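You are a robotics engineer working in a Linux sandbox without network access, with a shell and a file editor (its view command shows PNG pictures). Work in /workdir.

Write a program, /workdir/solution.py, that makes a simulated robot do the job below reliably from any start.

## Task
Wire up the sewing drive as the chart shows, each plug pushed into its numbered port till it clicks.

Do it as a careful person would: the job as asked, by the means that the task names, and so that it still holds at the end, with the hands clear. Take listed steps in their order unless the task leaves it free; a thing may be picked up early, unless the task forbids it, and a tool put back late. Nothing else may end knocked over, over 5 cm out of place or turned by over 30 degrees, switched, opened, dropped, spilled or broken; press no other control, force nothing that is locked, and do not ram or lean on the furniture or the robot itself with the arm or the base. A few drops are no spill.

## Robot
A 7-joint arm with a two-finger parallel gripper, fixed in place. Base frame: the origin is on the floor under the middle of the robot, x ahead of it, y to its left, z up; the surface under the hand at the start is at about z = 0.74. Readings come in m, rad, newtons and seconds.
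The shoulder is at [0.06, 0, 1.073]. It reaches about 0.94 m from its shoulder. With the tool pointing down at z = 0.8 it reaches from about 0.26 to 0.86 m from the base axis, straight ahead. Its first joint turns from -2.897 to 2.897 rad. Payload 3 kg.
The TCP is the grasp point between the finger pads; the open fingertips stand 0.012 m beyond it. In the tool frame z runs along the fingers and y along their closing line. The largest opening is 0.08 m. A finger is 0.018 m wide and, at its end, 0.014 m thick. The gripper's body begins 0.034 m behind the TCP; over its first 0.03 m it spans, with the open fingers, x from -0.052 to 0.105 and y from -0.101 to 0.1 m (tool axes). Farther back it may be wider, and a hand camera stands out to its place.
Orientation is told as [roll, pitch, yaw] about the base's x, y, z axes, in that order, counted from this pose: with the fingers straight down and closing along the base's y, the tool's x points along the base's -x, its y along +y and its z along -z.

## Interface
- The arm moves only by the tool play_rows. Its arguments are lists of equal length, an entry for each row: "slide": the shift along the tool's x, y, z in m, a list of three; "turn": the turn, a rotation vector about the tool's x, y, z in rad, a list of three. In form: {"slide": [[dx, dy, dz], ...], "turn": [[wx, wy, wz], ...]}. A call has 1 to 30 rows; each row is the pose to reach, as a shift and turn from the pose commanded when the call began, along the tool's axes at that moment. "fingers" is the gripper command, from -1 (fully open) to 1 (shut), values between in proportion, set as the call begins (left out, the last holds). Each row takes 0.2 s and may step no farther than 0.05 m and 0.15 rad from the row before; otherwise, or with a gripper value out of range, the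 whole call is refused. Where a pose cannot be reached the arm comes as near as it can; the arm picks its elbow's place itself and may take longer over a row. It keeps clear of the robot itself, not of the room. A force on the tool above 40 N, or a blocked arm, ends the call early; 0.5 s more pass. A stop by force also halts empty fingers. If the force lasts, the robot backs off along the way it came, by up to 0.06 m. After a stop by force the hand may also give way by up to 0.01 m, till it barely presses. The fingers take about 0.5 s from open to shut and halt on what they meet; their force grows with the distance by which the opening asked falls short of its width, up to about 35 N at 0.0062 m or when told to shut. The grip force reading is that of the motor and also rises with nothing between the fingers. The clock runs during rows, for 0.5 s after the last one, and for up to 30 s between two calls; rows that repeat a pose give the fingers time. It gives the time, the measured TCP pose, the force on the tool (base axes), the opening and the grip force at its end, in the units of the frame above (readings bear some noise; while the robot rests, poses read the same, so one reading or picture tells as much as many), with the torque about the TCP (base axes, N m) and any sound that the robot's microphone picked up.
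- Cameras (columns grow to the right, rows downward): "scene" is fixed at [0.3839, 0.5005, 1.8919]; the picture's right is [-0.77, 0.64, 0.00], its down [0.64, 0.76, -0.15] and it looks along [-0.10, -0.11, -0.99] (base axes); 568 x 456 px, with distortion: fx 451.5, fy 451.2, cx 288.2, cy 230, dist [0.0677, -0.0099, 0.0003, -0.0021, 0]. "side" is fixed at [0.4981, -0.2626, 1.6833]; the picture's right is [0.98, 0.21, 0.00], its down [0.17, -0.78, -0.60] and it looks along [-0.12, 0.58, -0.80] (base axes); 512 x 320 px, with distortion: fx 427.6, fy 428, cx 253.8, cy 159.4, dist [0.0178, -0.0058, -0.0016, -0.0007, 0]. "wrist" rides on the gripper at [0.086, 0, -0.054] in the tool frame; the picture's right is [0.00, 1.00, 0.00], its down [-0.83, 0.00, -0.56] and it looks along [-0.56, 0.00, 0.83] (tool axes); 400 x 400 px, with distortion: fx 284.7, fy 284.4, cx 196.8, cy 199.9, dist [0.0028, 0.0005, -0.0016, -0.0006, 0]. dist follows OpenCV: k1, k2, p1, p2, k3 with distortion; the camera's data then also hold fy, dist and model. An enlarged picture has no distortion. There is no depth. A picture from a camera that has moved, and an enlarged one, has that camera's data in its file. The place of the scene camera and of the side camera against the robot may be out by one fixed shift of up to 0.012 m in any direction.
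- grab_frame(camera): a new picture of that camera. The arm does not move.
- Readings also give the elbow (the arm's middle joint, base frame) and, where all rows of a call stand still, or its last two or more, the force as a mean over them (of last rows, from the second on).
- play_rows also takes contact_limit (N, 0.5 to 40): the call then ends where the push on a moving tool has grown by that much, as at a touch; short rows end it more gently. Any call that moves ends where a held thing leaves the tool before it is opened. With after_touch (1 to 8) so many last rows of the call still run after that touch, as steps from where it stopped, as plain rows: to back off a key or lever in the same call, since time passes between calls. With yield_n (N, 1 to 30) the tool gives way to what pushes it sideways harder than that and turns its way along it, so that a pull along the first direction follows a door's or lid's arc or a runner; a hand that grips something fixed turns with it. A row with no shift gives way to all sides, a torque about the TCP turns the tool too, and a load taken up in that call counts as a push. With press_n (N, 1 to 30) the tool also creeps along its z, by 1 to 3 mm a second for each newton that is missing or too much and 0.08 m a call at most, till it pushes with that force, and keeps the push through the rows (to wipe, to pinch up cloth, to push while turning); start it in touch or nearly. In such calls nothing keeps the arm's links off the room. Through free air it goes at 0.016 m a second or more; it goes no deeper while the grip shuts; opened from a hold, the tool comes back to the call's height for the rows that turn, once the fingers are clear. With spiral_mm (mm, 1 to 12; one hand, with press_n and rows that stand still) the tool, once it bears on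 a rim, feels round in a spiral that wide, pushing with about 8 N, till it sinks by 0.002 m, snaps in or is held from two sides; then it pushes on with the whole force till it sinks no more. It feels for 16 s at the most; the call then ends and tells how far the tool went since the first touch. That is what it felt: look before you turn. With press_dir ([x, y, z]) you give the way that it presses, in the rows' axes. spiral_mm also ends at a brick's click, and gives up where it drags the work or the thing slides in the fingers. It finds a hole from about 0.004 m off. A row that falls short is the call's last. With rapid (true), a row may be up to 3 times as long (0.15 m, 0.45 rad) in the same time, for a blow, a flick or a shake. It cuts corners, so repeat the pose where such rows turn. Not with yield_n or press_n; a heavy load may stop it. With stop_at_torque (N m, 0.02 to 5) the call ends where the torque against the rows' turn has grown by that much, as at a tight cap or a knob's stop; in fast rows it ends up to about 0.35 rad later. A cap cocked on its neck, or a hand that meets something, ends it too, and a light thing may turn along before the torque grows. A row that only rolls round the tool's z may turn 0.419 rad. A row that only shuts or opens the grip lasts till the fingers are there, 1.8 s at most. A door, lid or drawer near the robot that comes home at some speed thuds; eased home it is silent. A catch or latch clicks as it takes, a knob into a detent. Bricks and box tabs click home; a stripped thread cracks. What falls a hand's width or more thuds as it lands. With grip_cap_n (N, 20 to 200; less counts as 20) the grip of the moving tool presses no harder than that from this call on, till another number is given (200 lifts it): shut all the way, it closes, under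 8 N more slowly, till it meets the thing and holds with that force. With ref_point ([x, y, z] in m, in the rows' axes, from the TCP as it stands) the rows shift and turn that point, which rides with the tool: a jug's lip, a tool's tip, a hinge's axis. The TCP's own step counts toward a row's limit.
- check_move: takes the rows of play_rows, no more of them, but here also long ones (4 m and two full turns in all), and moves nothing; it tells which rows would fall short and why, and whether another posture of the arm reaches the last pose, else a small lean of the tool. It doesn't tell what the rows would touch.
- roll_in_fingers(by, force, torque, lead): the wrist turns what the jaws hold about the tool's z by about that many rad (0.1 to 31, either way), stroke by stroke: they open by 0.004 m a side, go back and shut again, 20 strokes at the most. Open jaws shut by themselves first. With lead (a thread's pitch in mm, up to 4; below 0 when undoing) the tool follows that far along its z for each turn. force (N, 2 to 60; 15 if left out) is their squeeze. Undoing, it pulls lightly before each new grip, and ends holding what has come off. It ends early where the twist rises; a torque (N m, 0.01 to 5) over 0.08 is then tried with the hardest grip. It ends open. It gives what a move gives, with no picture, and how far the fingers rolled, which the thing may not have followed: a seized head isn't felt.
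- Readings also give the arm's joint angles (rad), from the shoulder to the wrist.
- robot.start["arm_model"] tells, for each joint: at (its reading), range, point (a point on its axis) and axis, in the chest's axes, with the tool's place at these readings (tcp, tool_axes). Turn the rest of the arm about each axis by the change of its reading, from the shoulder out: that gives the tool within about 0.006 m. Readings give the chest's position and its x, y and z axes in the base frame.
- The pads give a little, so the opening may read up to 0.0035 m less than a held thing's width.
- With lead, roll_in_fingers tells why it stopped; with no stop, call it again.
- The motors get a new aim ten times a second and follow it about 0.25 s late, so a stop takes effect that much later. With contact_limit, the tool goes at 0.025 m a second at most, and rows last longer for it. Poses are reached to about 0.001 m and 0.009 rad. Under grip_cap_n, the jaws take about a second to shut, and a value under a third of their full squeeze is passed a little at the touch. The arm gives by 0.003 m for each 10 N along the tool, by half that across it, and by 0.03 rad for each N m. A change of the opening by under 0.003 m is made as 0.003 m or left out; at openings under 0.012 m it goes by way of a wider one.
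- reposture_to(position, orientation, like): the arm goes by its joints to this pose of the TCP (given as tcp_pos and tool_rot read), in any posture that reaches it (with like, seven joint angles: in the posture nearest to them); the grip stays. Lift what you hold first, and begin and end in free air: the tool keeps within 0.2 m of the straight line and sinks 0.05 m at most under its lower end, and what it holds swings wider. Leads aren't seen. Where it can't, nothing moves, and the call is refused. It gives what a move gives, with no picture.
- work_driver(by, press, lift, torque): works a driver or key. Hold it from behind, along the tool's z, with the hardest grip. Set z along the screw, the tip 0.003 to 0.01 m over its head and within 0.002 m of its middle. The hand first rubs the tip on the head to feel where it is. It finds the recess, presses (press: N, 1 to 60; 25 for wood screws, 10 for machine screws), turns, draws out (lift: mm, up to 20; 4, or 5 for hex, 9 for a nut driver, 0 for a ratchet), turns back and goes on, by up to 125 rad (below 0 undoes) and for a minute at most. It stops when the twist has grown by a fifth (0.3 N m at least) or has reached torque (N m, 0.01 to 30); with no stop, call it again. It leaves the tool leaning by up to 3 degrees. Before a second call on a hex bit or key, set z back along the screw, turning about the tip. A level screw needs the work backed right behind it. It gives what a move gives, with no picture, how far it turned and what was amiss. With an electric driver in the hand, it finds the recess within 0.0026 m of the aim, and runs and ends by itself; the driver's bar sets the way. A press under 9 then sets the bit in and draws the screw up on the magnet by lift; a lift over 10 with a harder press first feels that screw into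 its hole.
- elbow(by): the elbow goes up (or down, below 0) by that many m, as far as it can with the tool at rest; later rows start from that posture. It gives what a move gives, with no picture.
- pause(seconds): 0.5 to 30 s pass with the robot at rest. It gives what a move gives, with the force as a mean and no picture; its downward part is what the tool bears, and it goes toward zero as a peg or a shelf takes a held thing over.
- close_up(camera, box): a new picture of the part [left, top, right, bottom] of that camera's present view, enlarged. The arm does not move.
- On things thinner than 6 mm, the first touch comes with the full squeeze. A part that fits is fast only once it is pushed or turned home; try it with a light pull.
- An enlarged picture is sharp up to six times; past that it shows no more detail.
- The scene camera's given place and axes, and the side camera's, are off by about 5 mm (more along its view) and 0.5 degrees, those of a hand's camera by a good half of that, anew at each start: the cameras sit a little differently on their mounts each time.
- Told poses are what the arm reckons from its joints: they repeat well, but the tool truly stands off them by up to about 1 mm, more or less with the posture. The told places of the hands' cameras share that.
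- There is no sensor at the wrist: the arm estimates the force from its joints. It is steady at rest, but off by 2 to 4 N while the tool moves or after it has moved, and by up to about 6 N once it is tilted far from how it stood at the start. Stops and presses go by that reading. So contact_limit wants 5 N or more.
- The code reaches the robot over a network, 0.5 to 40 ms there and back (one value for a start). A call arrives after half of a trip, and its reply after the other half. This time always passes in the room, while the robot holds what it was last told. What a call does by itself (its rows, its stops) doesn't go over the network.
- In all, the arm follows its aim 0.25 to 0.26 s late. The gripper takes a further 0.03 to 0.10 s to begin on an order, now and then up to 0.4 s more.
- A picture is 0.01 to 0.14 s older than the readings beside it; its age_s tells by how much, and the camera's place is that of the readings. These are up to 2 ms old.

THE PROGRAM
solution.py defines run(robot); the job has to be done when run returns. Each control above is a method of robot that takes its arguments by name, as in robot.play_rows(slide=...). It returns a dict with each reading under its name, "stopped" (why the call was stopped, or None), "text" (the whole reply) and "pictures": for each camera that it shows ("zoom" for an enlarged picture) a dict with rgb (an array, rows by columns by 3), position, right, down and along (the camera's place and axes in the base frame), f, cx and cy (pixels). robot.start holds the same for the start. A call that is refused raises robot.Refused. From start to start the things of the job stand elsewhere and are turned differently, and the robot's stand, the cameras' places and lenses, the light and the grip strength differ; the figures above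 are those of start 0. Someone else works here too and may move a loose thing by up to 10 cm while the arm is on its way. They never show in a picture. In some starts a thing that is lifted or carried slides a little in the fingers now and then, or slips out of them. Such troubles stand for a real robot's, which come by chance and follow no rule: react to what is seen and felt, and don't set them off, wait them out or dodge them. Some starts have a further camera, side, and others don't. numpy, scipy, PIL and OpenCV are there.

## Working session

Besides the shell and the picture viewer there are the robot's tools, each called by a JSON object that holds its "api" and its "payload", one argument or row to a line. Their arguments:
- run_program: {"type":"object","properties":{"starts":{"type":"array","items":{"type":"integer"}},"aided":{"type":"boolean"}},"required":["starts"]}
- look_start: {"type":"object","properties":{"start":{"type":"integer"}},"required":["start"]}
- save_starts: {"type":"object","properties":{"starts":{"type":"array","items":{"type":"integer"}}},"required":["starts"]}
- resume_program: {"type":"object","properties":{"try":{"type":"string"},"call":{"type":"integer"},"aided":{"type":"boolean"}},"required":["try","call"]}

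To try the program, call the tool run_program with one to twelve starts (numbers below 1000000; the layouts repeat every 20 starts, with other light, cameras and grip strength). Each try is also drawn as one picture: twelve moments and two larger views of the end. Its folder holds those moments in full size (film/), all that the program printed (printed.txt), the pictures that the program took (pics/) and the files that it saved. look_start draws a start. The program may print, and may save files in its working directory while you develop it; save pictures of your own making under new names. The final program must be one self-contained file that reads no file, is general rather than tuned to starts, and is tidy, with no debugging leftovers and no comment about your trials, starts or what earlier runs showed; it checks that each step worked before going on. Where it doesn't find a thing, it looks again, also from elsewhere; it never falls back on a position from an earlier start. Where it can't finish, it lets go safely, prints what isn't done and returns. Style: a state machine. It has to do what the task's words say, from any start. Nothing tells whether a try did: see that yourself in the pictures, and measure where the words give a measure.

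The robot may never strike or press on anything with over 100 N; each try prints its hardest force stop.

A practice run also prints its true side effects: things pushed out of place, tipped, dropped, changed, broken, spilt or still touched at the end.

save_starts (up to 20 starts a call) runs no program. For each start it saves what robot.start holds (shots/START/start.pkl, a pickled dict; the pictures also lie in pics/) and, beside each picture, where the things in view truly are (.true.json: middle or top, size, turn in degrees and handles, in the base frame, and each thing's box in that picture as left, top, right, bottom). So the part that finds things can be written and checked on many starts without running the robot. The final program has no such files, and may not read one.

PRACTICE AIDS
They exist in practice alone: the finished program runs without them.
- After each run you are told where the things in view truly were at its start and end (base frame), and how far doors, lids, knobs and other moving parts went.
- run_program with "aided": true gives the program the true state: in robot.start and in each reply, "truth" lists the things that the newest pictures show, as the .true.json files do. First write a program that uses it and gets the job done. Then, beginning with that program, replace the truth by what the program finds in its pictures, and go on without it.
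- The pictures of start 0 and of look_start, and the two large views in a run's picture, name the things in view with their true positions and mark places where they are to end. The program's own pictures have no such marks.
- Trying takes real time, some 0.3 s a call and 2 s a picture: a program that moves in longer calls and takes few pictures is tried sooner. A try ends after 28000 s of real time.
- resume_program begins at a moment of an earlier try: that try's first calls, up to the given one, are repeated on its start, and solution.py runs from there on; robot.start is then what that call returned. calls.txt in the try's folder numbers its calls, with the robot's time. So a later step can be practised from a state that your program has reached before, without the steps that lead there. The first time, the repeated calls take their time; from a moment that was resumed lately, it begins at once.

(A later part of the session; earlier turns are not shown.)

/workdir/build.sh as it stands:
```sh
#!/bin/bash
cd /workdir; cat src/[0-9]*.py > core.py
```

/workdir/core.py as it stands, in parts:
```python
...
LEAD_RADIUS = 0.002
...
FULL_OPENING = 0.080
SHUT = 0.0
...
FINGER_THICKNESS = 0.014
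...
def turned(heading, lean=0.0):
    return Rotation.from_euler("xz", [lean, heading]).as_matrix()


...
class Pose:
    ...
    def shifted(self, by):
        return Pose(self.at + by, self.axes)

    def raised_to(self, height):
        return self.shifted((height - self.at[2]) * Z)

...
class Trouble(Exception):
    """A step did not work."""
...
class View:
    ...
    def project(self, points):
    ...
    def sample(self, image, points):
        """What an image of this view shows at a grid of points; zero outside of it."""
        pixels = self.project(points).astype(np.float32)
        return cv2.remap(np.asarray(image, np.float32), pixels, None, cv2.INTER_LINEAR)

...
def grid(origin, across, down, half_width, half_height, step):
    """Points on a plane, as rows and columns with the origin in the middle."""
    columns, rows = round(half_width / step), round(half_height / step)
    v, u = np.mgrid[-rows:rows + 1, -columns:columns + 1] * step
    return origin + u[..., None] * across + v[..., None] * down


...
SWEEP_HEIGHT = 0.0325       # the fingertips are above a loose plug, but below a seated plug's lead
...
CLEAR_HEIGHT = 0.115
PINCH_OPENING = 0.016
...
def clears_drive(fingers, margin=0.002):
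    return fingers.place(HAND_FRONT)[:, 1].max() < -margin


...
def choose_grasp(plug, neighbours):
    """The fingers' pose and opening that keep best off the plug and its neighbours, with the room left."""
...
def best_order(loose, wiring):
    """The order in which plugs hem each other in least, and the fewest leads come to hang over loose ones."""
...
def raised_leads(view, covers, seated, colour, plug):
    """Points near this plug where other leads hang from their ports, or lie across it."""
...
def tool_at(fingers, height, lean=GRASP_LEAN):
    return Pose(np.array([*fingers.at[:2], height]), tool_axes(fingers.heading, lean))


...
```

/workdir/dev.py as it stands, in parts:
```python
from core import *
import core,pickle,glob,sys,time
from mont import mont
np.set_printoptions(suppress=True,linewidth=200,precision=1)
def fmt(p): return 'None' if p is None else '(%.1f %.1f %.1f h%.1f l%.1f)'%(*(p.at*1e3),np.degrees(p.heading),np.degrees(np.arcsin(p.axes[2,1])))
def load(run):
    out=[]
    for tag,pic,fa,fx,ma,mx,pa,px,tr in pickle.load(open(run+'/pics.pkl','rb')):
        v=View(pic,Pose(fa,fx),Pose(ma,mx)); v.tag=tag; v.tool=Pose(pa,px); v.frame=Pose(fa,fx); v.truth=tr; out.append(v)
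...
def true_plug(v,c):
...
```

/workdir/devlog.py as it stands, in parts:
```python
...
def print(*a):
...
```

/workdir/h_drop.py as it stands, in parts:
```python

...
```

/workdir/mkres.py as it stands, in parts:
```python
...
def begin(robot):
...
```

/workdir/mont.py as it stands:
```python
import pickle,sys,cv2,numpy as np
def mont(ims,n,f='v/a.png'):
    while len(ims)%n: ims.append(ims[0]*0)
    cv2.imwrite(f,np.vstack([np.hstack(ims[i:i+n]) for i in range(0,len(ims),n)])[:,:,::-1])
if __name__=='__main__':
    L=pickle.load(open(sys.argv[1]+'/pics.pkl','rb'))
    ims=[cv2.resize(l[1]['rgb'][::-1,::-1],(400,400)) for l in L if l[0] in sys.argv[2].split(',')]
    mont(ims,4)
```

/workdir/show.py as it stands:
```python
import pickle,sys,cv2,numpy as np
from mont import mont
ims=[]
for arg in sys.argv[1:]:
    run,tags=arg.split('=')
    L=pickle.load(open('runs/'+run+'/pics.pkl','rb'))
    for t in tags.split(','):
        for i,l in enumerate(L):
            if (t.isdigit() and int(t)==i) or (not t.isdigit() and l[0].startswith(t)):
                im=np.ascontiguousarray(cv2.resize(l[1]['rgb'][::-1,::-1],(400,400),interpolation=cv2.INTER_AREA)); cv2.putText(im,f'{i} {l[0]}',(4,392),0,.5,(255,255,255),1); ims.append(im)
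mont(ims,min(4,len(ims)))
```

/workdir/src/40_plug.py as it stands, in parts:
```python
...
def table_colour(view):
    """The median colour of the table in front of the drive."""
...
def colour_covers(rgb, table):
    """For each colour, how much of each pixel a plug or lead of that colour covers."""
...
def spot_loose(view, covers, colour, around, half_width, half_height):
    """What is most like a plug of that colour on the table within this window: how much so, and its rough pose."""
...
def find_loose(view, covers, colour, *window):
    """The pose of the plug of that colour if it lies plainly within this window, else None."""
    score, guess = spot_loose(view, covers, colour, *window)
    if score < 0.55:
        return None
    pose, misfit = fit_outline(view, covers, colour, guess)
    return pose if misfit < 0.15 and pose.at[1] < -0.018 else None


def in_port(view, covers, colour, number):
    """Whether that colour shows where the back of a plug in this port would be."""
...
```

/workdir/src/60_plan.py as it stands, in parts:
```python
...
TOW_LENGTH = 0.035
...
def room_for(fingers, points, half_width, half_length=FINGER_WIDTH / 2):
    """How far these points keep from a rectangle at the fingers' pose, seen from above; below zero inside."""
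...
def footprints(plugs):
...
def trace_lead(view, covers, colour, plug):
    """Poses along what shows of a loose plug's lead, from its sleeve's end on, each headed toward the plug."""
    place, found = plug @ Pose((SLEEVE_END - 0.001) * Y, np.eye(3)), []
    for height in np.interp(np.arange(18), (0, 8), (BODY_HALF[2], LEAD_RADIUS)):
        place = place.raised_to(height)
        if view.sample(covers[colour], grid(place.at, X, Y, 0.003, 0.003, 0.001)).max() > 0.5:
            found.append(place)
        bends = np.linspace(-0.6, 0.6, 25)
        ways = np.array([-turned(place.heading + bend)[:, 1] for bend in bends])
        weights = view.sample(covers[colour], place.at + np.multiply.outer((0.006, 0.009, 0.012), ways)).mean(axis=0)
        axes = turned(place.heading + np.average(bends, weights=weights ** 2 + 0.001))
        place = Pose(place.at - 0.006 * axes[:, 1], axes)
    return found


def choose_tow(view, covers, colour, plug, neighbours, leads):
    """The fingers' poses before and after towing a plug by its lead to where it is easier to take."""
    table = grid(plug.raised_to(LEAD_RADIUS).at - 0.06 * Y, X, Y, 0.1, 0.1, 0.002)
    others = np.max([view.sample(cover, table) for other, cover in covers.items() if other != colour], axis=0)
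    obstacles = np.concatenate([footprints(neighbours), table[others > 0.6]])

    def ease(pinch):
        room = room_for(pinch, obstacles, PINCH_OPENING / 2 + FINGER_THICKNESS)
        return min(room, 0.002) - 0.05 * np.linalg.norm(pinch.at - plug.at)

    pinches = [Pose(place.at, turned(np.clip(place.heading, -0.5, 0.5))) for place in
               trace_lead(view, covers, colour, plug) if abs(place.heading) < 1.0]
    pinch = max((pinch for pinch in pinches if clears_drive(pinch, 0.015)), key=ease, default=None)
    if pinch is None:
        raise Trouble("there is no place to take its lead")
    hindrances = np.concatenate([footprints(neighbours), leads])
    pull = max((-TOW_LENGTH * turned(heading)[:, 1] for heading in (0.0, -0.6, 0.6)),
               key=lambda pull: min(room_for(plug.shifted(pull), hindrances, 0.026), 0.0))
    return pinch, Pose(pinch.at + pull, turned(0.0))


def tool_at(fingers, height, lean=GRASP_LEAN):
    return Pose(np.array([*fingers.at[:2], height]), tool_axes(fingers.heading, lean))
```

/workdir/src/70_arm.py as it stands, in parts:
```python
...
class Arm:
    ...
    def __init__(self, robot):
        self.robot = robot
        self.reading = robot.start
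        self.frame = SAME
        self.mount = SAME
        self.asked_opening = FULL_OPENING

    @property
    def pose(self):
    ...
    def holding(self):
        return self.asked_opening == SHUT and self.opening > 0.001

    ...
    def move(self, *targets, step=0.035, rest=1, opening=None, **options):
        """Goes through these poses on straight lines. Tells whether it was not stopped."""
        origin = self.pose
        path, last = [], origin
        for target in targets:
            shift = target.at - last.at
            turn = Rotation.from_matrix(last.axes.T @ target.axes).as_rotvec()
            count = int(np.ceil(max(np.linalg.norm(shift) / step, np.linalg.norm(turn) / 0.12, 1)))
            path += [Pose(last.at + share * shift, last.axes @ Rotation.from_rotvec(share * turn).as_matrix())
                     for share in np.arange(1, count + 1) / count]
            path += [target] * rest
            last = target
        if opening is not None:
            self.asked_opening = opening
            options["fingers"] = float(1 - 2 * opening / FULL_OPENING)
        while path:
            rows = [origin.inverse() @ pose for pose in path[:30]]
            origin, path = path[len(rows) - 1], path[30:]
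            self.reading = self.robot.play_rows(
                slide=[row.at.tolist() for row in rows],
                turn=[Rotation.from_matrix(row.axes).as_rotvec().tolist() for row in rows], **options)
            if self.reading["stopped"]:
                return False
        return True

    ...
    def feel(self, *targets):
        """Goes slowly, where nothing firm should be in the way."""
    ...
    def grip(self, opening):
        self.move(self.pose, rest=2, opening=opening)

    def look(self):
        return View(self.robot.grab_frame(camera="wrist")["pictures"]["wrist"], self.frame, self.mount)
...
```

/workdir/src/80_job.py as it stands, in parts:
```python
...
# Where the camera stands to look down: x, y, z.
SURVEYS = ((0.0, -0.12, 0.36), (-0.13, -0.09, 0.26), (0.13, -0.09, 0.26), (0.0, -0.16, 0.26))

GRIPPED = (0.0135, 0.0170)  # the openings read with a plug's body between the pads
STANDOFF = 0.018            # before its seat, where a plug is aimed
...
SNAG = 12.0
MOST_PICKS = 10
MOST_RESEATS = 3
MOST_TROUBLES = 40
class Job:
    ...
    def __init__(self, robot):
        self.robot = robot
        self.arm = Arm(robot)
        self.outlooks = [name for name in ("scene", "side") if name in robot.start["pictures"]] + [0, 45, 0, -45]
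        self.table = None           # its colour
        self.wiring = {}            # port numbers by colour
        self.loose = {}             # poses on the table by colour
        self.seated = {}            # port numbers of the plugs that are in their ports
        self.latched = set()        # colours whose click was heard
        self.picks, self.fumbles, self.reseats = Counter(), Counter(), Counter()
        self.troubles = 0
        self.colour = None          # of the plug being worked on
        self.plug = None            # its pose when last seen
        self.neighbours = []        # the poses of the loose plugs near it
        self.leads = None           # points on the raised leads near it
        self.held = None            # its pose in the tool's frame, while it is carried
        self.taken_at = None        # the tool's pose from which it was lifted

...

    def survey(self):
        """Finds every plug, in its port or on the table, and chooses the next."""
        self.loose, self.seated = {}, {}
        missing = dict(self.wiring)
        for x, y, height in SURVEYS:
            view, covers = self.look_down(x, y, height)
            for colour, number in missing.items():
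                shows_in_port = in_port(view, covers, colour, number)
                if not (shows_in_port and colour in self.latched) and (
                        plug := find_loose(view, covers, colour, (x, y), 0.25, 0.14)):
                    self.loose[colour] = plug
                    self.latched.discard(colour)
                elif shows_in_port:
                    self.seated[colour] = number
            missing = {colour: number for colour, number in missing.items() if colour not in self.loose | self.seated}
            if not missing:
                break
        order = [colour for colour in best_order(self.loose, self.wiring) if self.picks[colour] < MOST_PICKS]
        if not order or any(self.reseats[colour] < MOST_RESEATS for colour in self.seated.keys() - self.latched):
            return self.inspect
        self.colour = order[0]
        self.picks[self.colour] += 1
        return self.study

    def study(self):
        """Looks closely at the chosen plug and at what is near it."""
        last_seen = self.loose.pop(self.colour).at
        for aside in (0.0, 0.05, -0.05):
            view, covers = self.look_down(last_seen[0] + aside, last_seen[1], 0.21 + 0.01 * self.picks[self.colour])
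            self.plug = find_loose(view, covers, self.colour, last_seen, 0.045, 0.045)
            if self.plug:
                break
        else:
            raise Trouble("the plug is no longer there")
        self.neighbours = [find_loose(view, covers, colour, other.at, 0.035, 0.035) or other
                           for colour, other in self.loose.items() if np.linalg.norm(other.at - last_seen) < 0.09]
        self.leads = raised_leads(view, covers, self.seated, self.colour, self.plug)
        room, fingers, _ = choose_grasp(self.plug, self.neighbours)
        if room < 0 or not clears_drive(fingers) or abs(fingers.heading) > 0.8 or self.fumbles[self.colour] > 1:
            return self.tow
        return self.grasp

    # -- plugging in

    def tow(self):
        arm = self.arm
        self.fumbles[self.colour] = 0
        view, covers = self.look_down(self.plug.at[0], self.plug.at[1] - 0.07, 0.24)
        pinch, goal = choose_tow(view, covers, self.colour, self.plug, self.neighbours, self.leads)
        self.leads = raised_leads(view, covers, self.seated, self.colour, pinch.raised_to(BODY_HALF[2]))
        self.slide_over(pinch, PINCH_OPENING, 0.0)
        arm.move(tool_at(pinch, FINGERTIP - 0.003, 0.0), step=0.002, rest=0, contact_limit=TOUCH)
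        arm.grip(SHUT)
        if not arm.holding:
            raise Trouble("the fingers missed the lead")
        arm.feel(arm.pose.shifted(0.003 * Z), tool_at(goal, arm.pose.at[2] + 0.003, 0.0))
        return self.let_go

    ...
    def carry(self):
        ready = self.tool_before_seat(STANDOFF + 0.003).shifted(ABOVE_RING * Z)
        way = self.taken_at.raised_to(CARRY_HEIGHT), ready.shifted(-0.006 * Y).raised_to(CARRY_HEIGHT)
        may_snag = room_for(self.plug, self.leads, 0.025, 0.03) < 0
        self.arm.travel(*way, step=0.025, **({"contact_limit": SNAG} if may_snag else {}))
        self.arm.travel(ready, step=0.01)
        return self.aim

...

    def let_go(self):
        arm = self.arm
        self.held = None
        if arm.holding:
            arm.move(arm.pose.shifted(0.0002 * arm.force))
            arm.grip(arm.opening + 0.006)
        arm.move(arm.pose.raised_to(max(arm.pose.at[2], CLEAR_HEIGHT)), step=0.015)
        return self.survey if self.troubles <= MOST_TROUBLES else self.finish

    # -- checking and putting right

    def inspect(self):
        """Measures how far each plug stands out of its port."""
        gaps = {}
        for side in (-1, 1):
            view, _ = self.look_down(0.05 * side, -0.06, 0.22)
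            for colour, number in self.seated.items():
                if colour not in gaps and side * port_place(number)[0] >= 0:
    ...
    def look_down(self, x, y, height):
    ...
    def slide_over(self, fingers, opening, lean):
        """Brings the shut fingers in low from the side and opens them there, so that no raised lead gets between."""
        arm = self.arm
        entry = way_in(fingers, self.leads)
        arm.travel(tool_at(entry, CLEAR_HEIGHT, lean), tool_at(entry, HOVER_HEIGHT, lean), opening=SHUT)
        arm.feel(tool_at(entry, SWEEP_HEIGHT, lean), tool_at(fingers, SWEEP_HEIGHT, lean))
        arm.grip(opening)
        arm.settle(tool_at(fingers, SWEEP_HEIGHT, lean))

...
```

View /workdir/v/a.png

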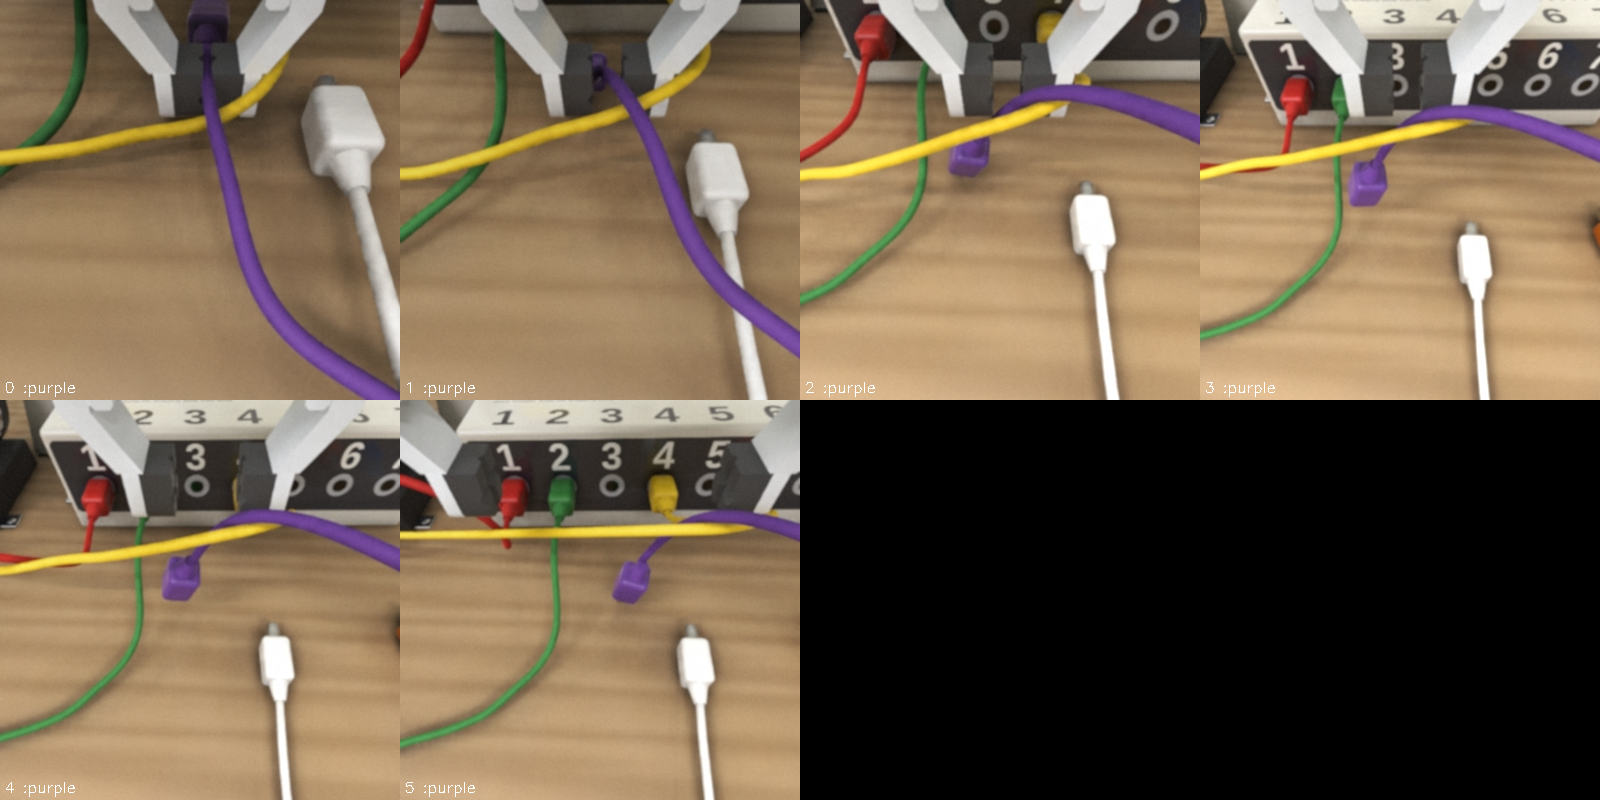

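```bash
cd /workdir && python3 - <<'E'
p='src/40_plug.py'; s=open(p).read()
s=s.replace("if score < 0.55:","if score < 0.45:").replace("misfit < 0.15 and","misfit < 0.25 and")
open(p,'w').write(s)

p='src/70_arm.py'; s=open(p).read()
s=s.replace("        self.asked_opening = FULL_OPENING\n","        self.clasping = False\n")
s=s.replace("return self.asked_opening == SHUT and self.opening > 0.001","return self.clasping and self.opening > 0.001")
s=s.replace("            self.asked_opening = opening\n","            self.clasping = False\n")
s=s.replace("""        self.move(self.pose, rest=2, opening=opening)
""","""        self.move(self.pose, rest=2, opening=opening)
        self.clasping = opening == SHUT
""")
open(p,'w').write(s)

p='src/80_job.py'; s=open(p).read()
a=s.index('    def survey'); b=s.index('    # -- plugging in')
s=s[:a]+'''    def survey(self):
        """Finds every plug, in its port or on the table, and chooses the next."""
        self.loose, self.seated = {}, {}
        missing = dict(self.wiring)
        sights = []
        for x, y, height in SURVEYS:
            view, covers = self.look_down(x, y, height)
            sights.append((view, covers))
            for colour, number in missing.items():
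                shows_in_port = in_port(view, covers, colour, number)
                if not (shows_in_port and colour in self.latched) and (
                        plug := find_loose(view, covers, colour, view.camera.at, *WORKING_AREA)):
                    self.loose[colour] = plug
                    self.latched.discard(colour)
                elif shows_in_port:
                    self.seated[colour] = number
            missing = {colour: number for colour, number in missing.items() if colour not in self.loose | self.seated}
            if not missing:
                break
        for colour in missing.keys() - self.latched:
            score, guess = spot_loose(*sights[0], colour, SURVEYS[0], *WORKING_AREA)
            if score > 0.2:
                self.loose[colour] = guess
        order = [colour for colour in best_order(self.loose, self.wiring) if self.picks[colour] < MOST_PICKS]
        if not order or any(self.reseats[colour] < MOST_RESEATS for colour in self.seated.keys() - self.latched):
            return self.inspect
        self.colour = order[0]
        self.picks[self.colour] += 1
        return self.study

    def study(self):
        """Looks closely at the chosen plug and at what is near it, and decides how to take it."""
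        last_seen = self.loose.pop(self.colour)
        for aside in (0.0, 0.05, -0.05):
            x, y, _ = last_seen.at + aside * X
            view, covers = self.look_down(x, y, 0.21 + 0.01 * self.picks[self.colour])
            if seen := find_loose(view, covers, self.colour, last_seen.at, 0.11, 0.11):
                break
        self.plug = seen or last_seen
        self.neighbours = [find_loose(view, covers, colour, other.at, 0.035, 0.035) or other
                           for colour, other in self.loose.items() if np.linalg.norm(other.at - self.plug.at) < 0.09]
        self.leads = raised_leads(view, covers, self.seated, self.colour, self.plug)
        room, fingers, _ = choose_grasp(self.plug, self.neighbours)
        within_reach = room >= 0 and clears_drive(fingers) and abs(fingers.heading) < 0.8
        return self.grasp if seen and within_reach and self.fumbles[self.colour] < 2 else self.tow

'''+s[b:]
s=s.replace("(0.0, -0.16, 0.26))\n","(0.0, -0.16, 0.26))\nWORKING_AREA = (0.25, 0.14)  # half its width and depth, about such a spot\n")
a=s.index('    def let_go'); b=s.index('    # -- checking and')
s=s[:a]+'''    def let_go(self):
        """Frees the hand. It leaves by the way it came, so that leads which it pushed aside go slack."""
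        arm = self.arm
        if arm.clasping:
            arm.move(arm.pose.shifted(0.0002 * arm.force))
            arm.grip(max(arm.opening + 0.006, PINCH_OPENING))
        if self.way_out:
            way = [Pose(at, arm.pose.axes).raised_to(max(arm.pose.at[2], SWEEP_HEIGHT))
                   for at in (arm.pose.at, *self.way_out)]
            arm.move(*way, way[-1].raised_to(CLEAR_HEIGHT), step=0.005, rest=0, contact_limit=SNAG)
        arm.move(arm.pose.raised_to(max(arm.pose.at[2], CLEAR_HEIGHT)), step=0.015)
        self.held, self.way_out = None, []
        return self.survey if self.troubles <= MOST_TROUBLES else self.finish

'''+s[b:]
s=s.replace("""        arm.feel(tool_at(entry, SWEEP_HEIGHT, lean), tool_at(fingers, SWEEP_HEIGHT, lean))
""","""        self.way_out = [entry.at]
        arm.feel(tool_at(entry, SWEEP_HEIGHT, lean), tool_at(fingers, SWEEP_HEIGHT, lean))
        self.way_out = [fingers.at, entry.at]
""")
s=s.replace("""        may_snag = room_for""","""        self.way_out = []
        may_snag = room_for""")
s=s.replace("        self.held = None            #","        self.way_out = []           # the places by which the fingers came in between those leads\n        self.held = None            #")
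open(p,'w').write(s)
E
./build.sh; cat > h_x.py <<'E'
def run(robot):
    tap,job,a=begin(robot); job.colour='purple'; a.clasping=True; job.way_out=[np.array([-.029,-.070,0])]*2
    job.let_go(); a.look(); job.look_down(*SURVEYS[0])
    pickle.dump(tap.pics,open('pics.pkl','wb'))
E
python3 mkres.py 018_start23 h_x.py
```

```text
(no output)
```

{"api": "resume_program", "payload": {
  "try": "018_start23",
  "call": 175,
  "aided": true
}}

```text
start 23: the program ran to its end; ended at 260 s after 7 calls; force stops 0; side effects: none; picture: runs/020_start23/film.png
truly, at the start (base frame, m): red lead middle [0.313, 0.543, 0.744]; red plug middle [0.361, 0.503, 0.748], turned -53.0 degrees; yellow lead middle [0.311, 0.524, 0.744]; yellow plug middle [0.436, 0.488, 0.748], turned -39.0 degrees; green lead middle [0.282, 0.528, 0.743]; green plug middle [0.486, 0.464, 0.748], turned -48.0 degrees; white lead middle [0.238, 0.509, 0.743]; white plug middle [0.474, 0.387, 0.748], turned -47.0 degrees; blue lead middle [0.608, 0.257, 0.744]; blue plug middle [0.581, 0.314, 0.748], turned -47.0 degrees; orange lead middle [0.604, 0.201, 0.743]; orange plug middle [0.546, 0.332, 0.748], turned -46.0 degrees; purple lead middle [0.611, 0.177, 0.743]; purple plug middle [0.548, 0.411, 0.748], turned -40.0 degrees
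truly, at the end (base frame, m): red lead middle [0.376, 0.539, 0.757]; red plug middle [0.47, 0.548, 0.78], turned -45.0 degrees; yellow lead middle [0.388, 0.507, 0.751]; yellow plug middle [0.544, 0.474, 0.78], turned -45.0 degrees; green lead middle [0.289, 0.547, 0.747]; green plug middle [0.494, 0.523, 0.78], turned -45.0 degrees; white lead middle [0.238, 0.509, 0.743]; white plug middle [0.474, 0.387, 0.748], turned -47.0 degrees; blue lead middle [0.608, 0.257, 0.744]; blue plug middle [0.581, 0.314, 0.748], turned -47.0 degrees; orange lead middle [0.604, 0.201, 0.743]; orange plug middle [0.546, 0.332, 0.748], turned -46.0 degrees; purple lead middle [0.596, 0.234, 0.748]; purple plug middle [0.488, 0.505, 0.749], turned -17.0 degrees; wiring chart middle [0.7, 0.63, 0.873], turned -45.0 degrees
```

```bash
cd /workdir && d=$(ls -d runs/020*); cat $d/out.txt; python3 show.py ${d#runs/}=0,1
```

```text
   #1 t250 [ -28.2 -104.    15.9] F [-0.   0.8 -0.5] w3.0 
   #2 t251 [ -28.2 -103.9   15.9] F [-0.2  0.5 -0.5] w15.9  fingers
   #3 t258 [-28.6 -70.9 115. ] F [ 0.4  0.2 -1.2] w15.9  contact_limit
   #4 t258 [-28.5 -70.8 114.9] F [ 0.4  0.3 -1.1] w15.9 
   #5 pic 0 true (-61.5 -30.7 9.4 h28.2)
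   #6 t260 [  0.3 -58.  280.1] F [-0.4  0.8 -1. ] w79.9  fingers
   #7 pic 1 true (-61.5 -30.7 9.4 h28.2)
```

View /workdir/v/a.png

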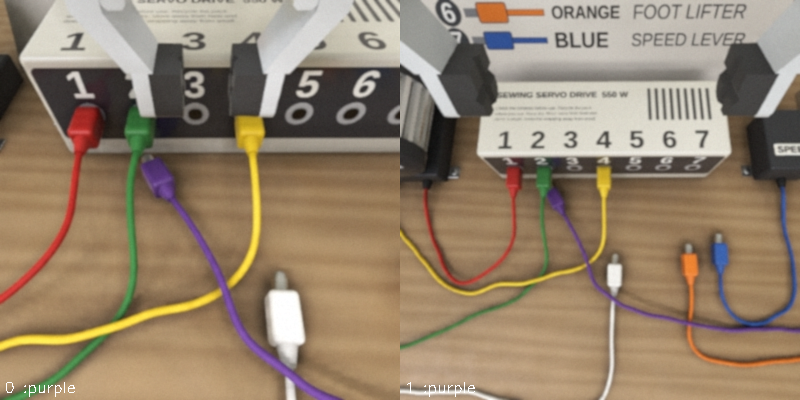

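```bash
cd /workdir && python3 - <<'E'
p='src/60_plan.py'; s=open(p).read()
a=s.index('def choose_tow'); b=s.index('def tool_at')
s=s[:a]+'''def choose_tow(view, covers, colour, plug, neighbours):
    """The fingers' poses before and after towing a plug by its lead to where it is easier to take."""
    table = grid(plug.raised_to(LEAD_RADIUS).at - 0.08 * Y, X, Y, 0.12, 0.12, 0.002)
    others = np.max([view.sample(cover, table) for other, cover in covers.items() if other != colour], axis=0)
    obstacles = np.concatenate([footprints(neighbours), table[others > 0.6]])
    options = []
    for place, heading in itertools.product(trace_lead(view, covers, colour, plug), (0.0, -0.6, 0.6)):
        pinch = Pose(place.at, turned(np.clip(place.heading, -0.5, 0.5)))
        if abs(place.heading) < 1.0 and clears_drive(pinch, 0.015):
            pull = -TOW_LENGTH * turned(heading)[:, 1]
            rooms = (room_for(pinch, obstacles, PINCH_OPENING / 2 + FINGER_THICKNESS),
                     room_for(Pose(pinch.at + pull / 2, turned(heading)), obstacles, FINGER_THICKNESS, TOW_LENGTH),
                     room_for(plug.shifted(pull), obstacles, 0.025))
            merit = np.minimum(rooms, 0.002) @ (1.0, 0.6, 0.2) - 0.04 * np.linalg.norm(pinch.at - plug.at)
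            options.append((merit - 0.003 * abs(heading - place.heading), pinch, Pose(pinch.at + pull, np.eye(3))))
    if not options:
        raise Trouble("there is no place to take its lead")
    return max(options, key=lambda option: option[0])[1:]


'''+s[b:]
s=s.replace("np.interp(np.arange(18), (0, 8),","np.interp(np.arange(20), (0, 8),")
s=s.replace("FINGER_THICKNESS, TOW_LENGTH),","FINGER_THICKNESS, 0.027),")
open(p,'w').write(s)
p='src/80_job.py'; s=open(p).read()
s=s.replace("choose_tow(view, covers, self.colour, self.plug, self.neighbours, self.leads)","choose_tow(view, covers, self.colour, self.plug, self.neighbours)")
s=s.replace("self.plug.at[1] - 0.07, 0.24)","self.plug.at[1] - 0.09, 0.25)")
open(p,'w').write(s)
E
./build.sh; python3 - <<'E'
from dev import *
ims=[]
for run in ['018_start23','018_start21','018_start26','018_start28']:
  V=load('runs/'+run); tab=table_colour(next(v for v in V if v.tag.startswith('survey')))
  for v in [v for v in V if v.tag.startswith('tow')][-4:][:3]:
    c=v.tag.split(':')[1]
    cov=colour_covers(v.rgb,tab); t=true_plug(v,c); p=find_loose(v,cov,c,t.at,.045,.045) or t
    t0=time.time(); path=trace_lead(v,cov,c,p); pinch,goal=choose_tow(v,cov,c,p,[])
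    im=v.rgb.copy()
    for q in v.project([x.at for x in path]): cv2.circle(im,(int(q[0]),int(q[1])),1,(0,0,0),-1)
    cv2.polylines(im,[v.project(pinch.place([(-.022,-.009,0),(.022,-.009,0),(.022,.009,0),(-.022,.009,0)])).astype(np.int32),v.project([pinch.at,goal.at]).astype(np.int32)],True,(0,255,255),1)
    ims.append(np.ascontiguousarray(im[::-1,::-1][100:]))
mont(ims,4); print(time.time()-t0)
E
```

```text
0.09122419357299805
```

View /workdir/v/a.png

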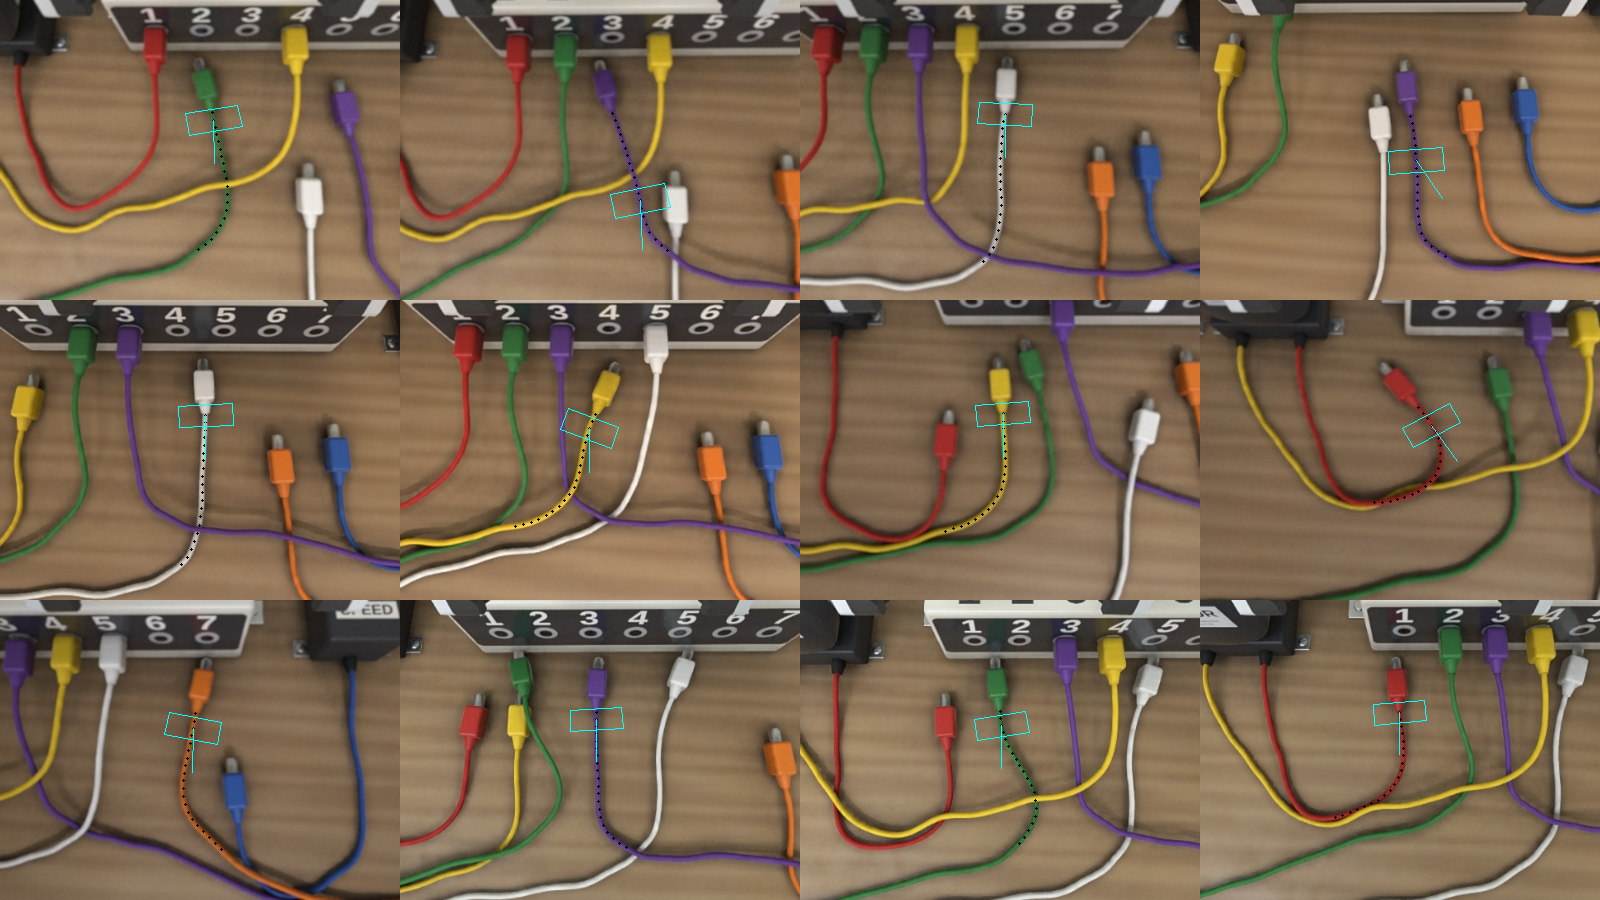

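```bash
cd /workdir && ./build.sh; cat core.py devlog.py h_drop.py > solution.py; cat > summ.py <<'E'
import sys,glob,re
for d in sorted(sum((glob.glob('runs/'+a+'*') for a in sys.argv[1:]),[])):
    L=open(d+'/out.txt').read().splitlines(); ev=[]; st=''; order=[]
    for l in L:
        if l and l[0]!=' ':
            st=l
            if l.split()[0] in('drag','tow','reseat','put_down'): ev.append(l)
            if l.startswith('study'): order.append(l.split()[1][:2])
        elif '!!' in l: ev.append(st+' !'+l[13:75].replace('stopped in row','row').replace('the force on the tool','F').split('changed')[0])
        elif 'spiral' in l: ev.append(st+' spiral'+(' snap' if 'snap' in l else ''))
        elif 'heard' in l and 'snap' not in l and 'thud' not in l: ev.append(st+' '+re.search(r'heard: \w+',l).group())
        elif st.startswith(('let_go','finish')) and 'force on the tool' in l: ev.append(st+' STOP')
    print(d[5:],' '.join(order),'|','; '.join(ev))
E
```

```text
(no output)
```

{"api": "run_program", "payload": {
  "starts": [23,24,25,27,29,36],
  "aided": true
}}

```text
start 23: the program ran to its end; ended at 573 s after 389 calls; force stops 0; side effects: none; picture: runs/021_start23/film.png
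truly, at the start (base frame, m): red lead middle [0.313, 0.543, 0.744]; red plug middle [0.361, 0.503, 0.748], turned -53.0 degrees; yellow lead middle [0.311, 0.524, 0.744]; yellow plug middle [0.436, 0.488, 0.748], turned -39.0 degrees; green lead middle [0.282, 0.528, 0.743]; green plug middle [0.486, 0.464, 0.748], turned -48.0 degrees; white lead middle [0.238, 0.509, 0.743]; white plug middle [0.474, 0.387, 0.748], turned -47.0 degrees; blue lead middle [0.608, 0.257, 0.744]; blue plug middle [0.581, 0.314, 0.748], turned -47.0 degrees; orange lead middle [0.604, 0.201, 0.743]; orange plug middle [0.546, 0.332, 0.748], turned -46.0 degrees; purple lead middle [0.611, 0.177, 0.743]; purple plug middle [0.548, 0.411, 0.748], turned -40.0 degrees
truly, at the end (base frame, m): red lead middle [0.376, 0.539, 0.757]; red plug middle [0.47, 0.548, 0.78], turned -45.0 degrees; yellow lead middle [0.38, 0.511, 0.752]; yellow plug middle [0.542, 0.473, 0.779], turned -46.0 degrees; green lead middle [0.288, 0.546, 0.748]; green plug middle [0.494, 0.523, 0.78], turned -45.0 degrees; white lead middle [0.284, 0.53, 0.747]; white plug middle [0.569, 0.449, 0.78], turned -45.0 degrees; blue lead middle [0.61, 0.306, 0.757]; blue plug middle [0.618, 0.399, 0.78], turned -45.0 degrees; orange lead middle [0.612, 0.257, 0.751]; orange plug middle [0.593, 0.424, 0.78], turned -45.0 degrees; purple lead middle [0.589, 0.245, 0.748]; purple plug middle [0.519, 0.498, 0.78], turned -45.0 degrees; wiring chart middle [0.7, 0.63, 0.873], turned -45.0 degrees
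carry red: stopped in row 6: the held thing left the tool
done: all plugs are home in their ports

start 24: the program ran to its end; ended at 532 s after 363 calls; force stops 0; side effects: none; picture: runs/021_start24/film.png
truly, at the start (base frame, m): red lead middle [0.299, 0.511, 0.744]; red plug middle [0.365, 0.507, 0.748], turned -41.0 degrees; yellow lead middle [0.263, 0.495, 0.744]; yellow plug middle [0.377, 0.468, 0.748], turned -43.0 degrees; green lead middle [0.238, 0.488, 0.743]; green plug middle [0.421, 0.434, 0.748], turned -44.0 degrees; white lead middle [0.214, 0.484, 0.743]; white plug middle [0.475, 0.388, 0.748], turned -45.0 degrees; blue lead middle [0.592, 0.223, 0.744]; blue plug middle [0.598, 0.286, 0.748], turned -51.0 degrees; orange lead middle [0.578, 0.188, 0.743]; orange plug middle [0.533, 0.345, 0.748], turned -48.0 degrees; purple lead middle [0.57, 0.137, 0.743]; purple plug middle [0.484, 0.348, 0.748], turned -44.0 degrees
truly, at the end (base frame, m): red lead middle [0.342, 0.503, 0.757]; red plug middle [0.434, 0.512, 0.78], turned -45.0 degrees; yellow lead middle [0.35, 0.473, 0.754]; yellow plug middle [0.508, 0.438, 0.78], turned -45.0 degrees; green lead middle [0.262, 0.504, 0.748]; green plug middle [0.459, 0.487, 0.78], turned -44.0 degrees; white lead middle [0.244, 0.494, 0.747]; white plug middle [0.533, 0.414, 0.78], turned -46.0 degrees; blue lead middle [0.574, 0.271, 0.756]; blue plug middle [0.583, 0.364, 0.78], turned -45.0 degrees; orange lead middle [0.584, 0.214, 0.751]; orange plug middle [0.558, 0.389, 0.78], turned -45.0 degrees; purple lead middle [0.559, 0.214, 0.748]; purple plug middle [0.484, 0.463, 0.78], turned -45.0 degrees; wiring chart middle [0.715, 0.555, 0.873], turned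 -44.0 degrees
grasp yellow: a finger came down on something
done: all plugs are home in their ports

start 25: the program ran to its end; ended at 609 s after 395 calls; force stops 0; side effects: none; picture: runs/021_start25/film.png
truly, at the start (base frame, m): red lead middle [0.339, 0.537, 0.744]; red plug middle [0.412, 0.516, 0.748], turned -51.0 degrees; yellow lead middle [0.313, 0.527, 0.744]; yellow plug middle [0.444, 0.49, 0.748], turned -47.0 degrees; green lead middle [0.278, 0.523, 0.743]; green plug middle [0.477, 0.454, 0.748], turned -47.0 degrees; white lead middle [0.238, 0.51, 0.743]; white plug middle [0.474, 0.396, 0.748], turned -52.0 degrees; blue lead middle [0.608, 0.247, 0.744]; blue plug middle [0.565, 0.295, 0.748], turned -39.0 degrees; orange lead middle [0.617, 0.214, 0.743]; orange plug middle [0.596, 0.362, 0.748], turned -49.0 degrees; purple lead middle [0.615, 0.176, 0.743]; purple plug middle [0.558, 0.394, 0.748], turned -39.0 degrees
truly, at the end (base frame, m): red lead middle [0.378, 0.538, 0.757]; red plug middle [0.47, 0.547, 0.78], turned -44.0 degrees; yellow lead middle [0.389, 0.508, 0.75]; yellow plug middle [0.544, 0.473, 0.779], turned -45.0 degrees; green lead middle [0.288, 0.545, 0.747]; green plug middle [0.494, 0.523, 0.78], turned -46.0 degrees; white lead middle [0.299, 0.526, 0.748]; white plug middle [0.569, 0.449, 0.78], turned -45.0 degrees; blue lead middle [0.605, 0.312, 0.758]; blue plug middle [0.618, 0.399, 0.78], turned -45.0 degrees; orange lead middle [0.629, 0.242, 0.752]; orange plug middle [0.593, 0.424, 0.781], turned -45.0 degrees; purple lead middle [0.592, 0.261, 0.75]; purple plug middle [0.519, 0.498, 0.78], turned -45.0 degrees; wiring chart middle [0.693, 0.633, 0.873],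 turned -45.0 degrees
done: all plugs are home in their ports

start 27: the program ran to its end; ended at 676 s after 435 calls; force stops 0; side effects: none; picture: runs/021_start27/film.png
truly, at the start (base frame, m): red lead middle [0.32, 0.538, 0.744]; red plug middle [0.368, 0.507, 0.748], turned -42.0 degrees; yellow lead middle [0.308, 0.525, 0.744]; yellow plug middle [0.431, 0.49, 0.748], turned -42.0 degrees; green lead middle [0.272, 0.52, 0.743]; green plug middle [0.458, 0.45, 0.748], turned -50.0 degrees; white lead middle [0.245, 0.515, 0.743]; white plug middle [0.499, 0.409, 0.748], turned -46.0 degrees; blue lead middle [0.62, 0.247, 0.744]; blue plug middle [0.596, 0.301, 0.748], turned -41.0 degrees; orange lead middle [0.621, 0.213, 0.743]; orange plug middle [0.598, 0.363, 0.748], turned -43.0 degrees; purple lead middle [0.599, 0.165, 0.743]; purple plug middle [0.505, 0.357, 0.748], turned -49.0 degrees
truly, at the end (base frame, m): red lead middle [0.376, 0.539, 0.757]; red plug middle [0.47, 0.548, 0.78], turned -45.0 degrees; yellow lead middle [0.383, 0.511, 0.754]; yellow plug middle [0.544, 0.474, 0.78], turned -45.0 degrees; green lead middle [0.291, 0.545, 0.748]; green plug middle [0.494, 0.523, 0.779], turned -45.0 degrees; white lead middle [0.289, 0.524, 0.747]; white plug middle [0.569, 0.449, 0.78], turned -45.0 degrees; blue lead middle [0.609, 0.307, 0.756]; blue plug middle [0.618, 0.399, 0.78], turned -45.0 degrees; orange lead middle [0.61, 0.257, 0.751]; orange plug middle [0.593, 0.424, 0.78], turned -45.0 degrees; purple lead middle [0.592, 0.246, 0.748]; purple plug middle [0.519, 0.498, 0.78], turned -45.0 degrees; wiring chart middle [0.704, 0.628, 0.873], turned -45.0 degrees
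grasp yellow: a finger came down on something
grasp yellow: a finger came down on something
done: all plugs are home in their ports

start 29: the program ran to its end; ended at 597 s after 389 calls; force stops 0; side effects: none; picture: runs/021_start29/film.png
truly, at the start (base frame, m): red lead middle [0.322, 0.546, 0.744]; red plug middle [0.377, 0.527, 0.748], turned -44.0 degrees; yellow lead middle [0.287, 0.522, 0.744]; yellow plug middle [0.39, 0.471, 0.748], turned -50.0 degrees; green lead middle [0.264, 0.516, 0.743]; green plug middle [0.417, 0.447, 0.748], turned -43.0 degrees; white lead middle [0.249, 0.516, 0.743]; white plug middle [0.51, 0.435, 0.748], turned -41.0 degrees; blue lead middle [0.615, 0.262, 0.744]; blue plug middle [0.599, 0.331, 0.748], turned -39.0 degrees; orange lead middle [0.607, 0.218, 0.743]; orange plug middle [0.55, 0.369, 0.748], turned -47.0 degrees; purple lead middle [0.609, 0.175, 0.743]; purple plug middle [0.529, 0.398, 0.748], turned -40.0 degrees
truly, at the end (base frame, m): red lead middle [0.377, 0.538, 0.757]; red plug middle [0.47, 0.548, 0.78], turned -45.0 degrees; yellow lead middle [0.389, 0.508, 0.754]; yellow plug middle [0.544, 0.473, 0.781], turned -45.0 degrees; green lead middle [0.301, 0.544, 0.749]; green plug middle [0.495, 0.523, 0.78], turned -45.0 degrees; white lead middle [0.286, 0.52, 0.746]; white plug middle [0.569, 0.448, 0.779], turned -45.0 degrees; blue lead middle [0.609, 0.306, 0.756]; blue plug middle [0.618, 0.399, 0.78], turned -45.0 degrees; orange lead middle [0.616, 0.251, 0.75]; orange plug middle [0.593, 0.424, 0.78], turned -45.0 degrees; purple lead middle [0.595, 0.24, 0.747]; purple plug middle [0.519, 0.498, 0.78], turned -45.0 degrees; wiring chart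 middle [0.678, 0.649, 0.873], turned -46.0 degrees
tow green: the fingers missed the lead
done: all plugs are home in their ports

start 36: the program ran to its end; ended at 658 s after 422 calls; force stops 0; side effects: none; picture: runs/021_start36/film.png
truly, at the start (base frame, m): red lead middle [0.331, 0.548, 0.744]; red plug middle [0.402, 0.534, 0.748], turned -52.0 degrees; yellow lead middle [0.315, 0.536, 0.744]; yellow plug middle [0.45, 0.521, 0.748], turned -52.0 degrees; green lead middle [0.267, 0.512, 0.743]; green plug middle [0.437, 0.423, 0.748], turned -37.0 degrees; white lead middle [0.243, 0.513, 0.743]; white plug middle [0.484, 0.41, 0.748], turned -41.0 degrees; blue lead middle [0.614, 0.249, 0.744]; blue plug middle [0.586, 0.304, 0.748], turned -41.0 degrees; orange lead middle [0.608, 0.213, 0.743]; orange plug middle [0.546, 0.365, 0.748], turned -42.0 degrees; purple lead middle [0.607, 0.174, 0.743]; purple plug middle [0.52, 0.394, 0.748], turned -42.0 degrees
truly, at the end (base frame, m): red lead middle [0.378, 0.538, 0.755]; red plug middle [0.47, 0.548, 0.78], turned -45.0 degrees; yellow lead middle [0.382, 0.509, 0.751]; yellow plug middle [0.543, 0.473, 0.779], turned -46.0 degrees; green lead middle [0.292, 0.546, 0.748]; green plug middle [0.494, 0.523, 0.78], turned -46.0 degrees; white lead middle [0.285, 0.53, 0.747]; white plug middle [0.569, 0.449, 0.78], turned -45.0 degrees; blue lead middle [0.61, 0.306, 0.756]; blue plug middle [0.618, 0.399, 0.78], turned -45.0 degrees; orange lead middle [0.615, 0.252, 0.75]; orange plug middle [0.594, 0.424, 0.78], turned -45.0 degrees; purple lead middle [0.591, 0.247, 0.747]; purple plug middle [0.518, 0.498, 0.78], turned -47.0 degrees; wiring chart middle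 [0.736, 0.599, 0.873], turned -43.0 degrees
done: all plugs are home in their ports
```

```bash
cd /workdir && python3 summ.py 021
```

```text
021_start23 ye ye re re re re gr gr gr pu pu pu wh wh wh or or or bl bl | tow red; carry red !'row 6: the held thing left the tool; the commanded; tow green; let_go purple STOP; tow purple; tow white; tow orange
021_start24 gr gr gr pu pu wh wh wh ye ye ye re re re or or or bl bl | tow green; tow white; grasp yellow !'a finger came down on something'); tow red; tow orange
021_start25 wh wh wh ye ye re re re gr gr gr pu pu pu or bl bl bl or or | tow white; tow red; tow green; tow purple; tow blue; insert blue spiral snap; tow orange
021_start27 gr wh pu wh ye ye ye ye re re re gr pu ye pu pu ye ye or or or bl bl | grasp yellow !'a finger came down on something'); grasp yellow !'a finger came down on something'); tow yellow; tow red; tow purple; tow yellow; tow purple; tow yellow; tow orange
021_start29 gr pu wh pu wh wh ye gr re re re gr gr ye or or or bl bl bl | tow white; tow green; tow green !'the fingers missed the lead'); tow red; tow green; tow orange; tow blue
021_start36 gr pu pu pu wh ye gr gr ye re re re ye ye ye wh wh or or or bl bl | tow purple; tow yellow; tow green; tow red; tow yellow; tow yellow; tow white; tow orange
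```

```bash
cd /workdir && grep -B8 -A6 -m1 'drop purple' runs/021_start23/out.txt | cut -c1-130 | tail -9; grep -A3 '^let_go purple' runs/021_start23/out.txt | cut -c1-130 | head -24; python3 - <<'E'
import pickle,os
def idx(run,tag): return [i for i,l in enumerate(pickle.load(open('runs/'+run+'/pics.pkl','rb'))) if l[0].startswith(tag)]
J=lambda l:','.join(map(str,l))
a=idx('021_start23','survey')[-1]
os.system(f"python3 show.py 021_start23={J(idx('021_start23','tow:purple')+[a])} 021_start27={J(idx('021_start27','tow:yellow'))} 021_start36={J(idx('021_start36','tow:yellow'))}")
E
```

```text
   #187 pic 36 true (-43.4 -35.3 10.1 h16.1)
   #188 t278 [-35.  -33.9  52.6] F [ 0.4 -0.5  0.5] w0.0  fingers
   * drop purple u=2.7 -> (-43.4 -35.3 10.1 h16.1)
recover purple
let_go purple
   #189 t279 [-35.1 -34.   52.6] F [ 0.5 -0.4  0.7] w0.0 
   #190 t280 [-35.1 -34.   52.6] F [ 0.6 -0.5  0.5] w15.9  fingers
   #191 t282 [-23.2 -39.1  53.1] F [-1.3 -5.7  2. ] w15.5 7: the force on the tool changed by as much as was aske contact_limit
   #192 t284 [-22.8 -37.7 114.4] F [-0.1  0.8 -1.3] w15.9 
let_go purple
   #189 t279 [-35.1 -34.   52.6] F [ 0.5 -0.4  0.7] w0.0 
   #190 t280 [-35.1 -34.   52.6] F [ 0.6 -0.5  0.5] w15.9  fingers
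   #191 t282 [-23.2 -39.1  53.1] F [-1.3 -5.7  2. ] w15.5 7: the force on the tool changed by as much as was aske contact_limit
--
let_go purple
   #205 t300 [ -11.8 -159.8   31.5] F [-0.4  1.8 -0.3] w3.0 
   #206 t302 [ -11.8 -159.8   31.5] F [-0.4  1.6 -0.1] w15.9  fingers
   #207 t307 [ -12.2 -126.   114.6] F [-0.   0.6 -0.4] w15.9  contact_limit
--
let_go purple
   #226 t336 [-34.8 -18.4  48.6] F [ 0.  -9.2  0.1] w15.5 
   #227 t338 [-34.7 -18.4  48.5] F [ 0.5 -2.3  0.4] w21.5  fingers
   #228 t339 [-34.9 -17.2 115.8] F [ 1.1 -1.4  0. ] w21.5 
```

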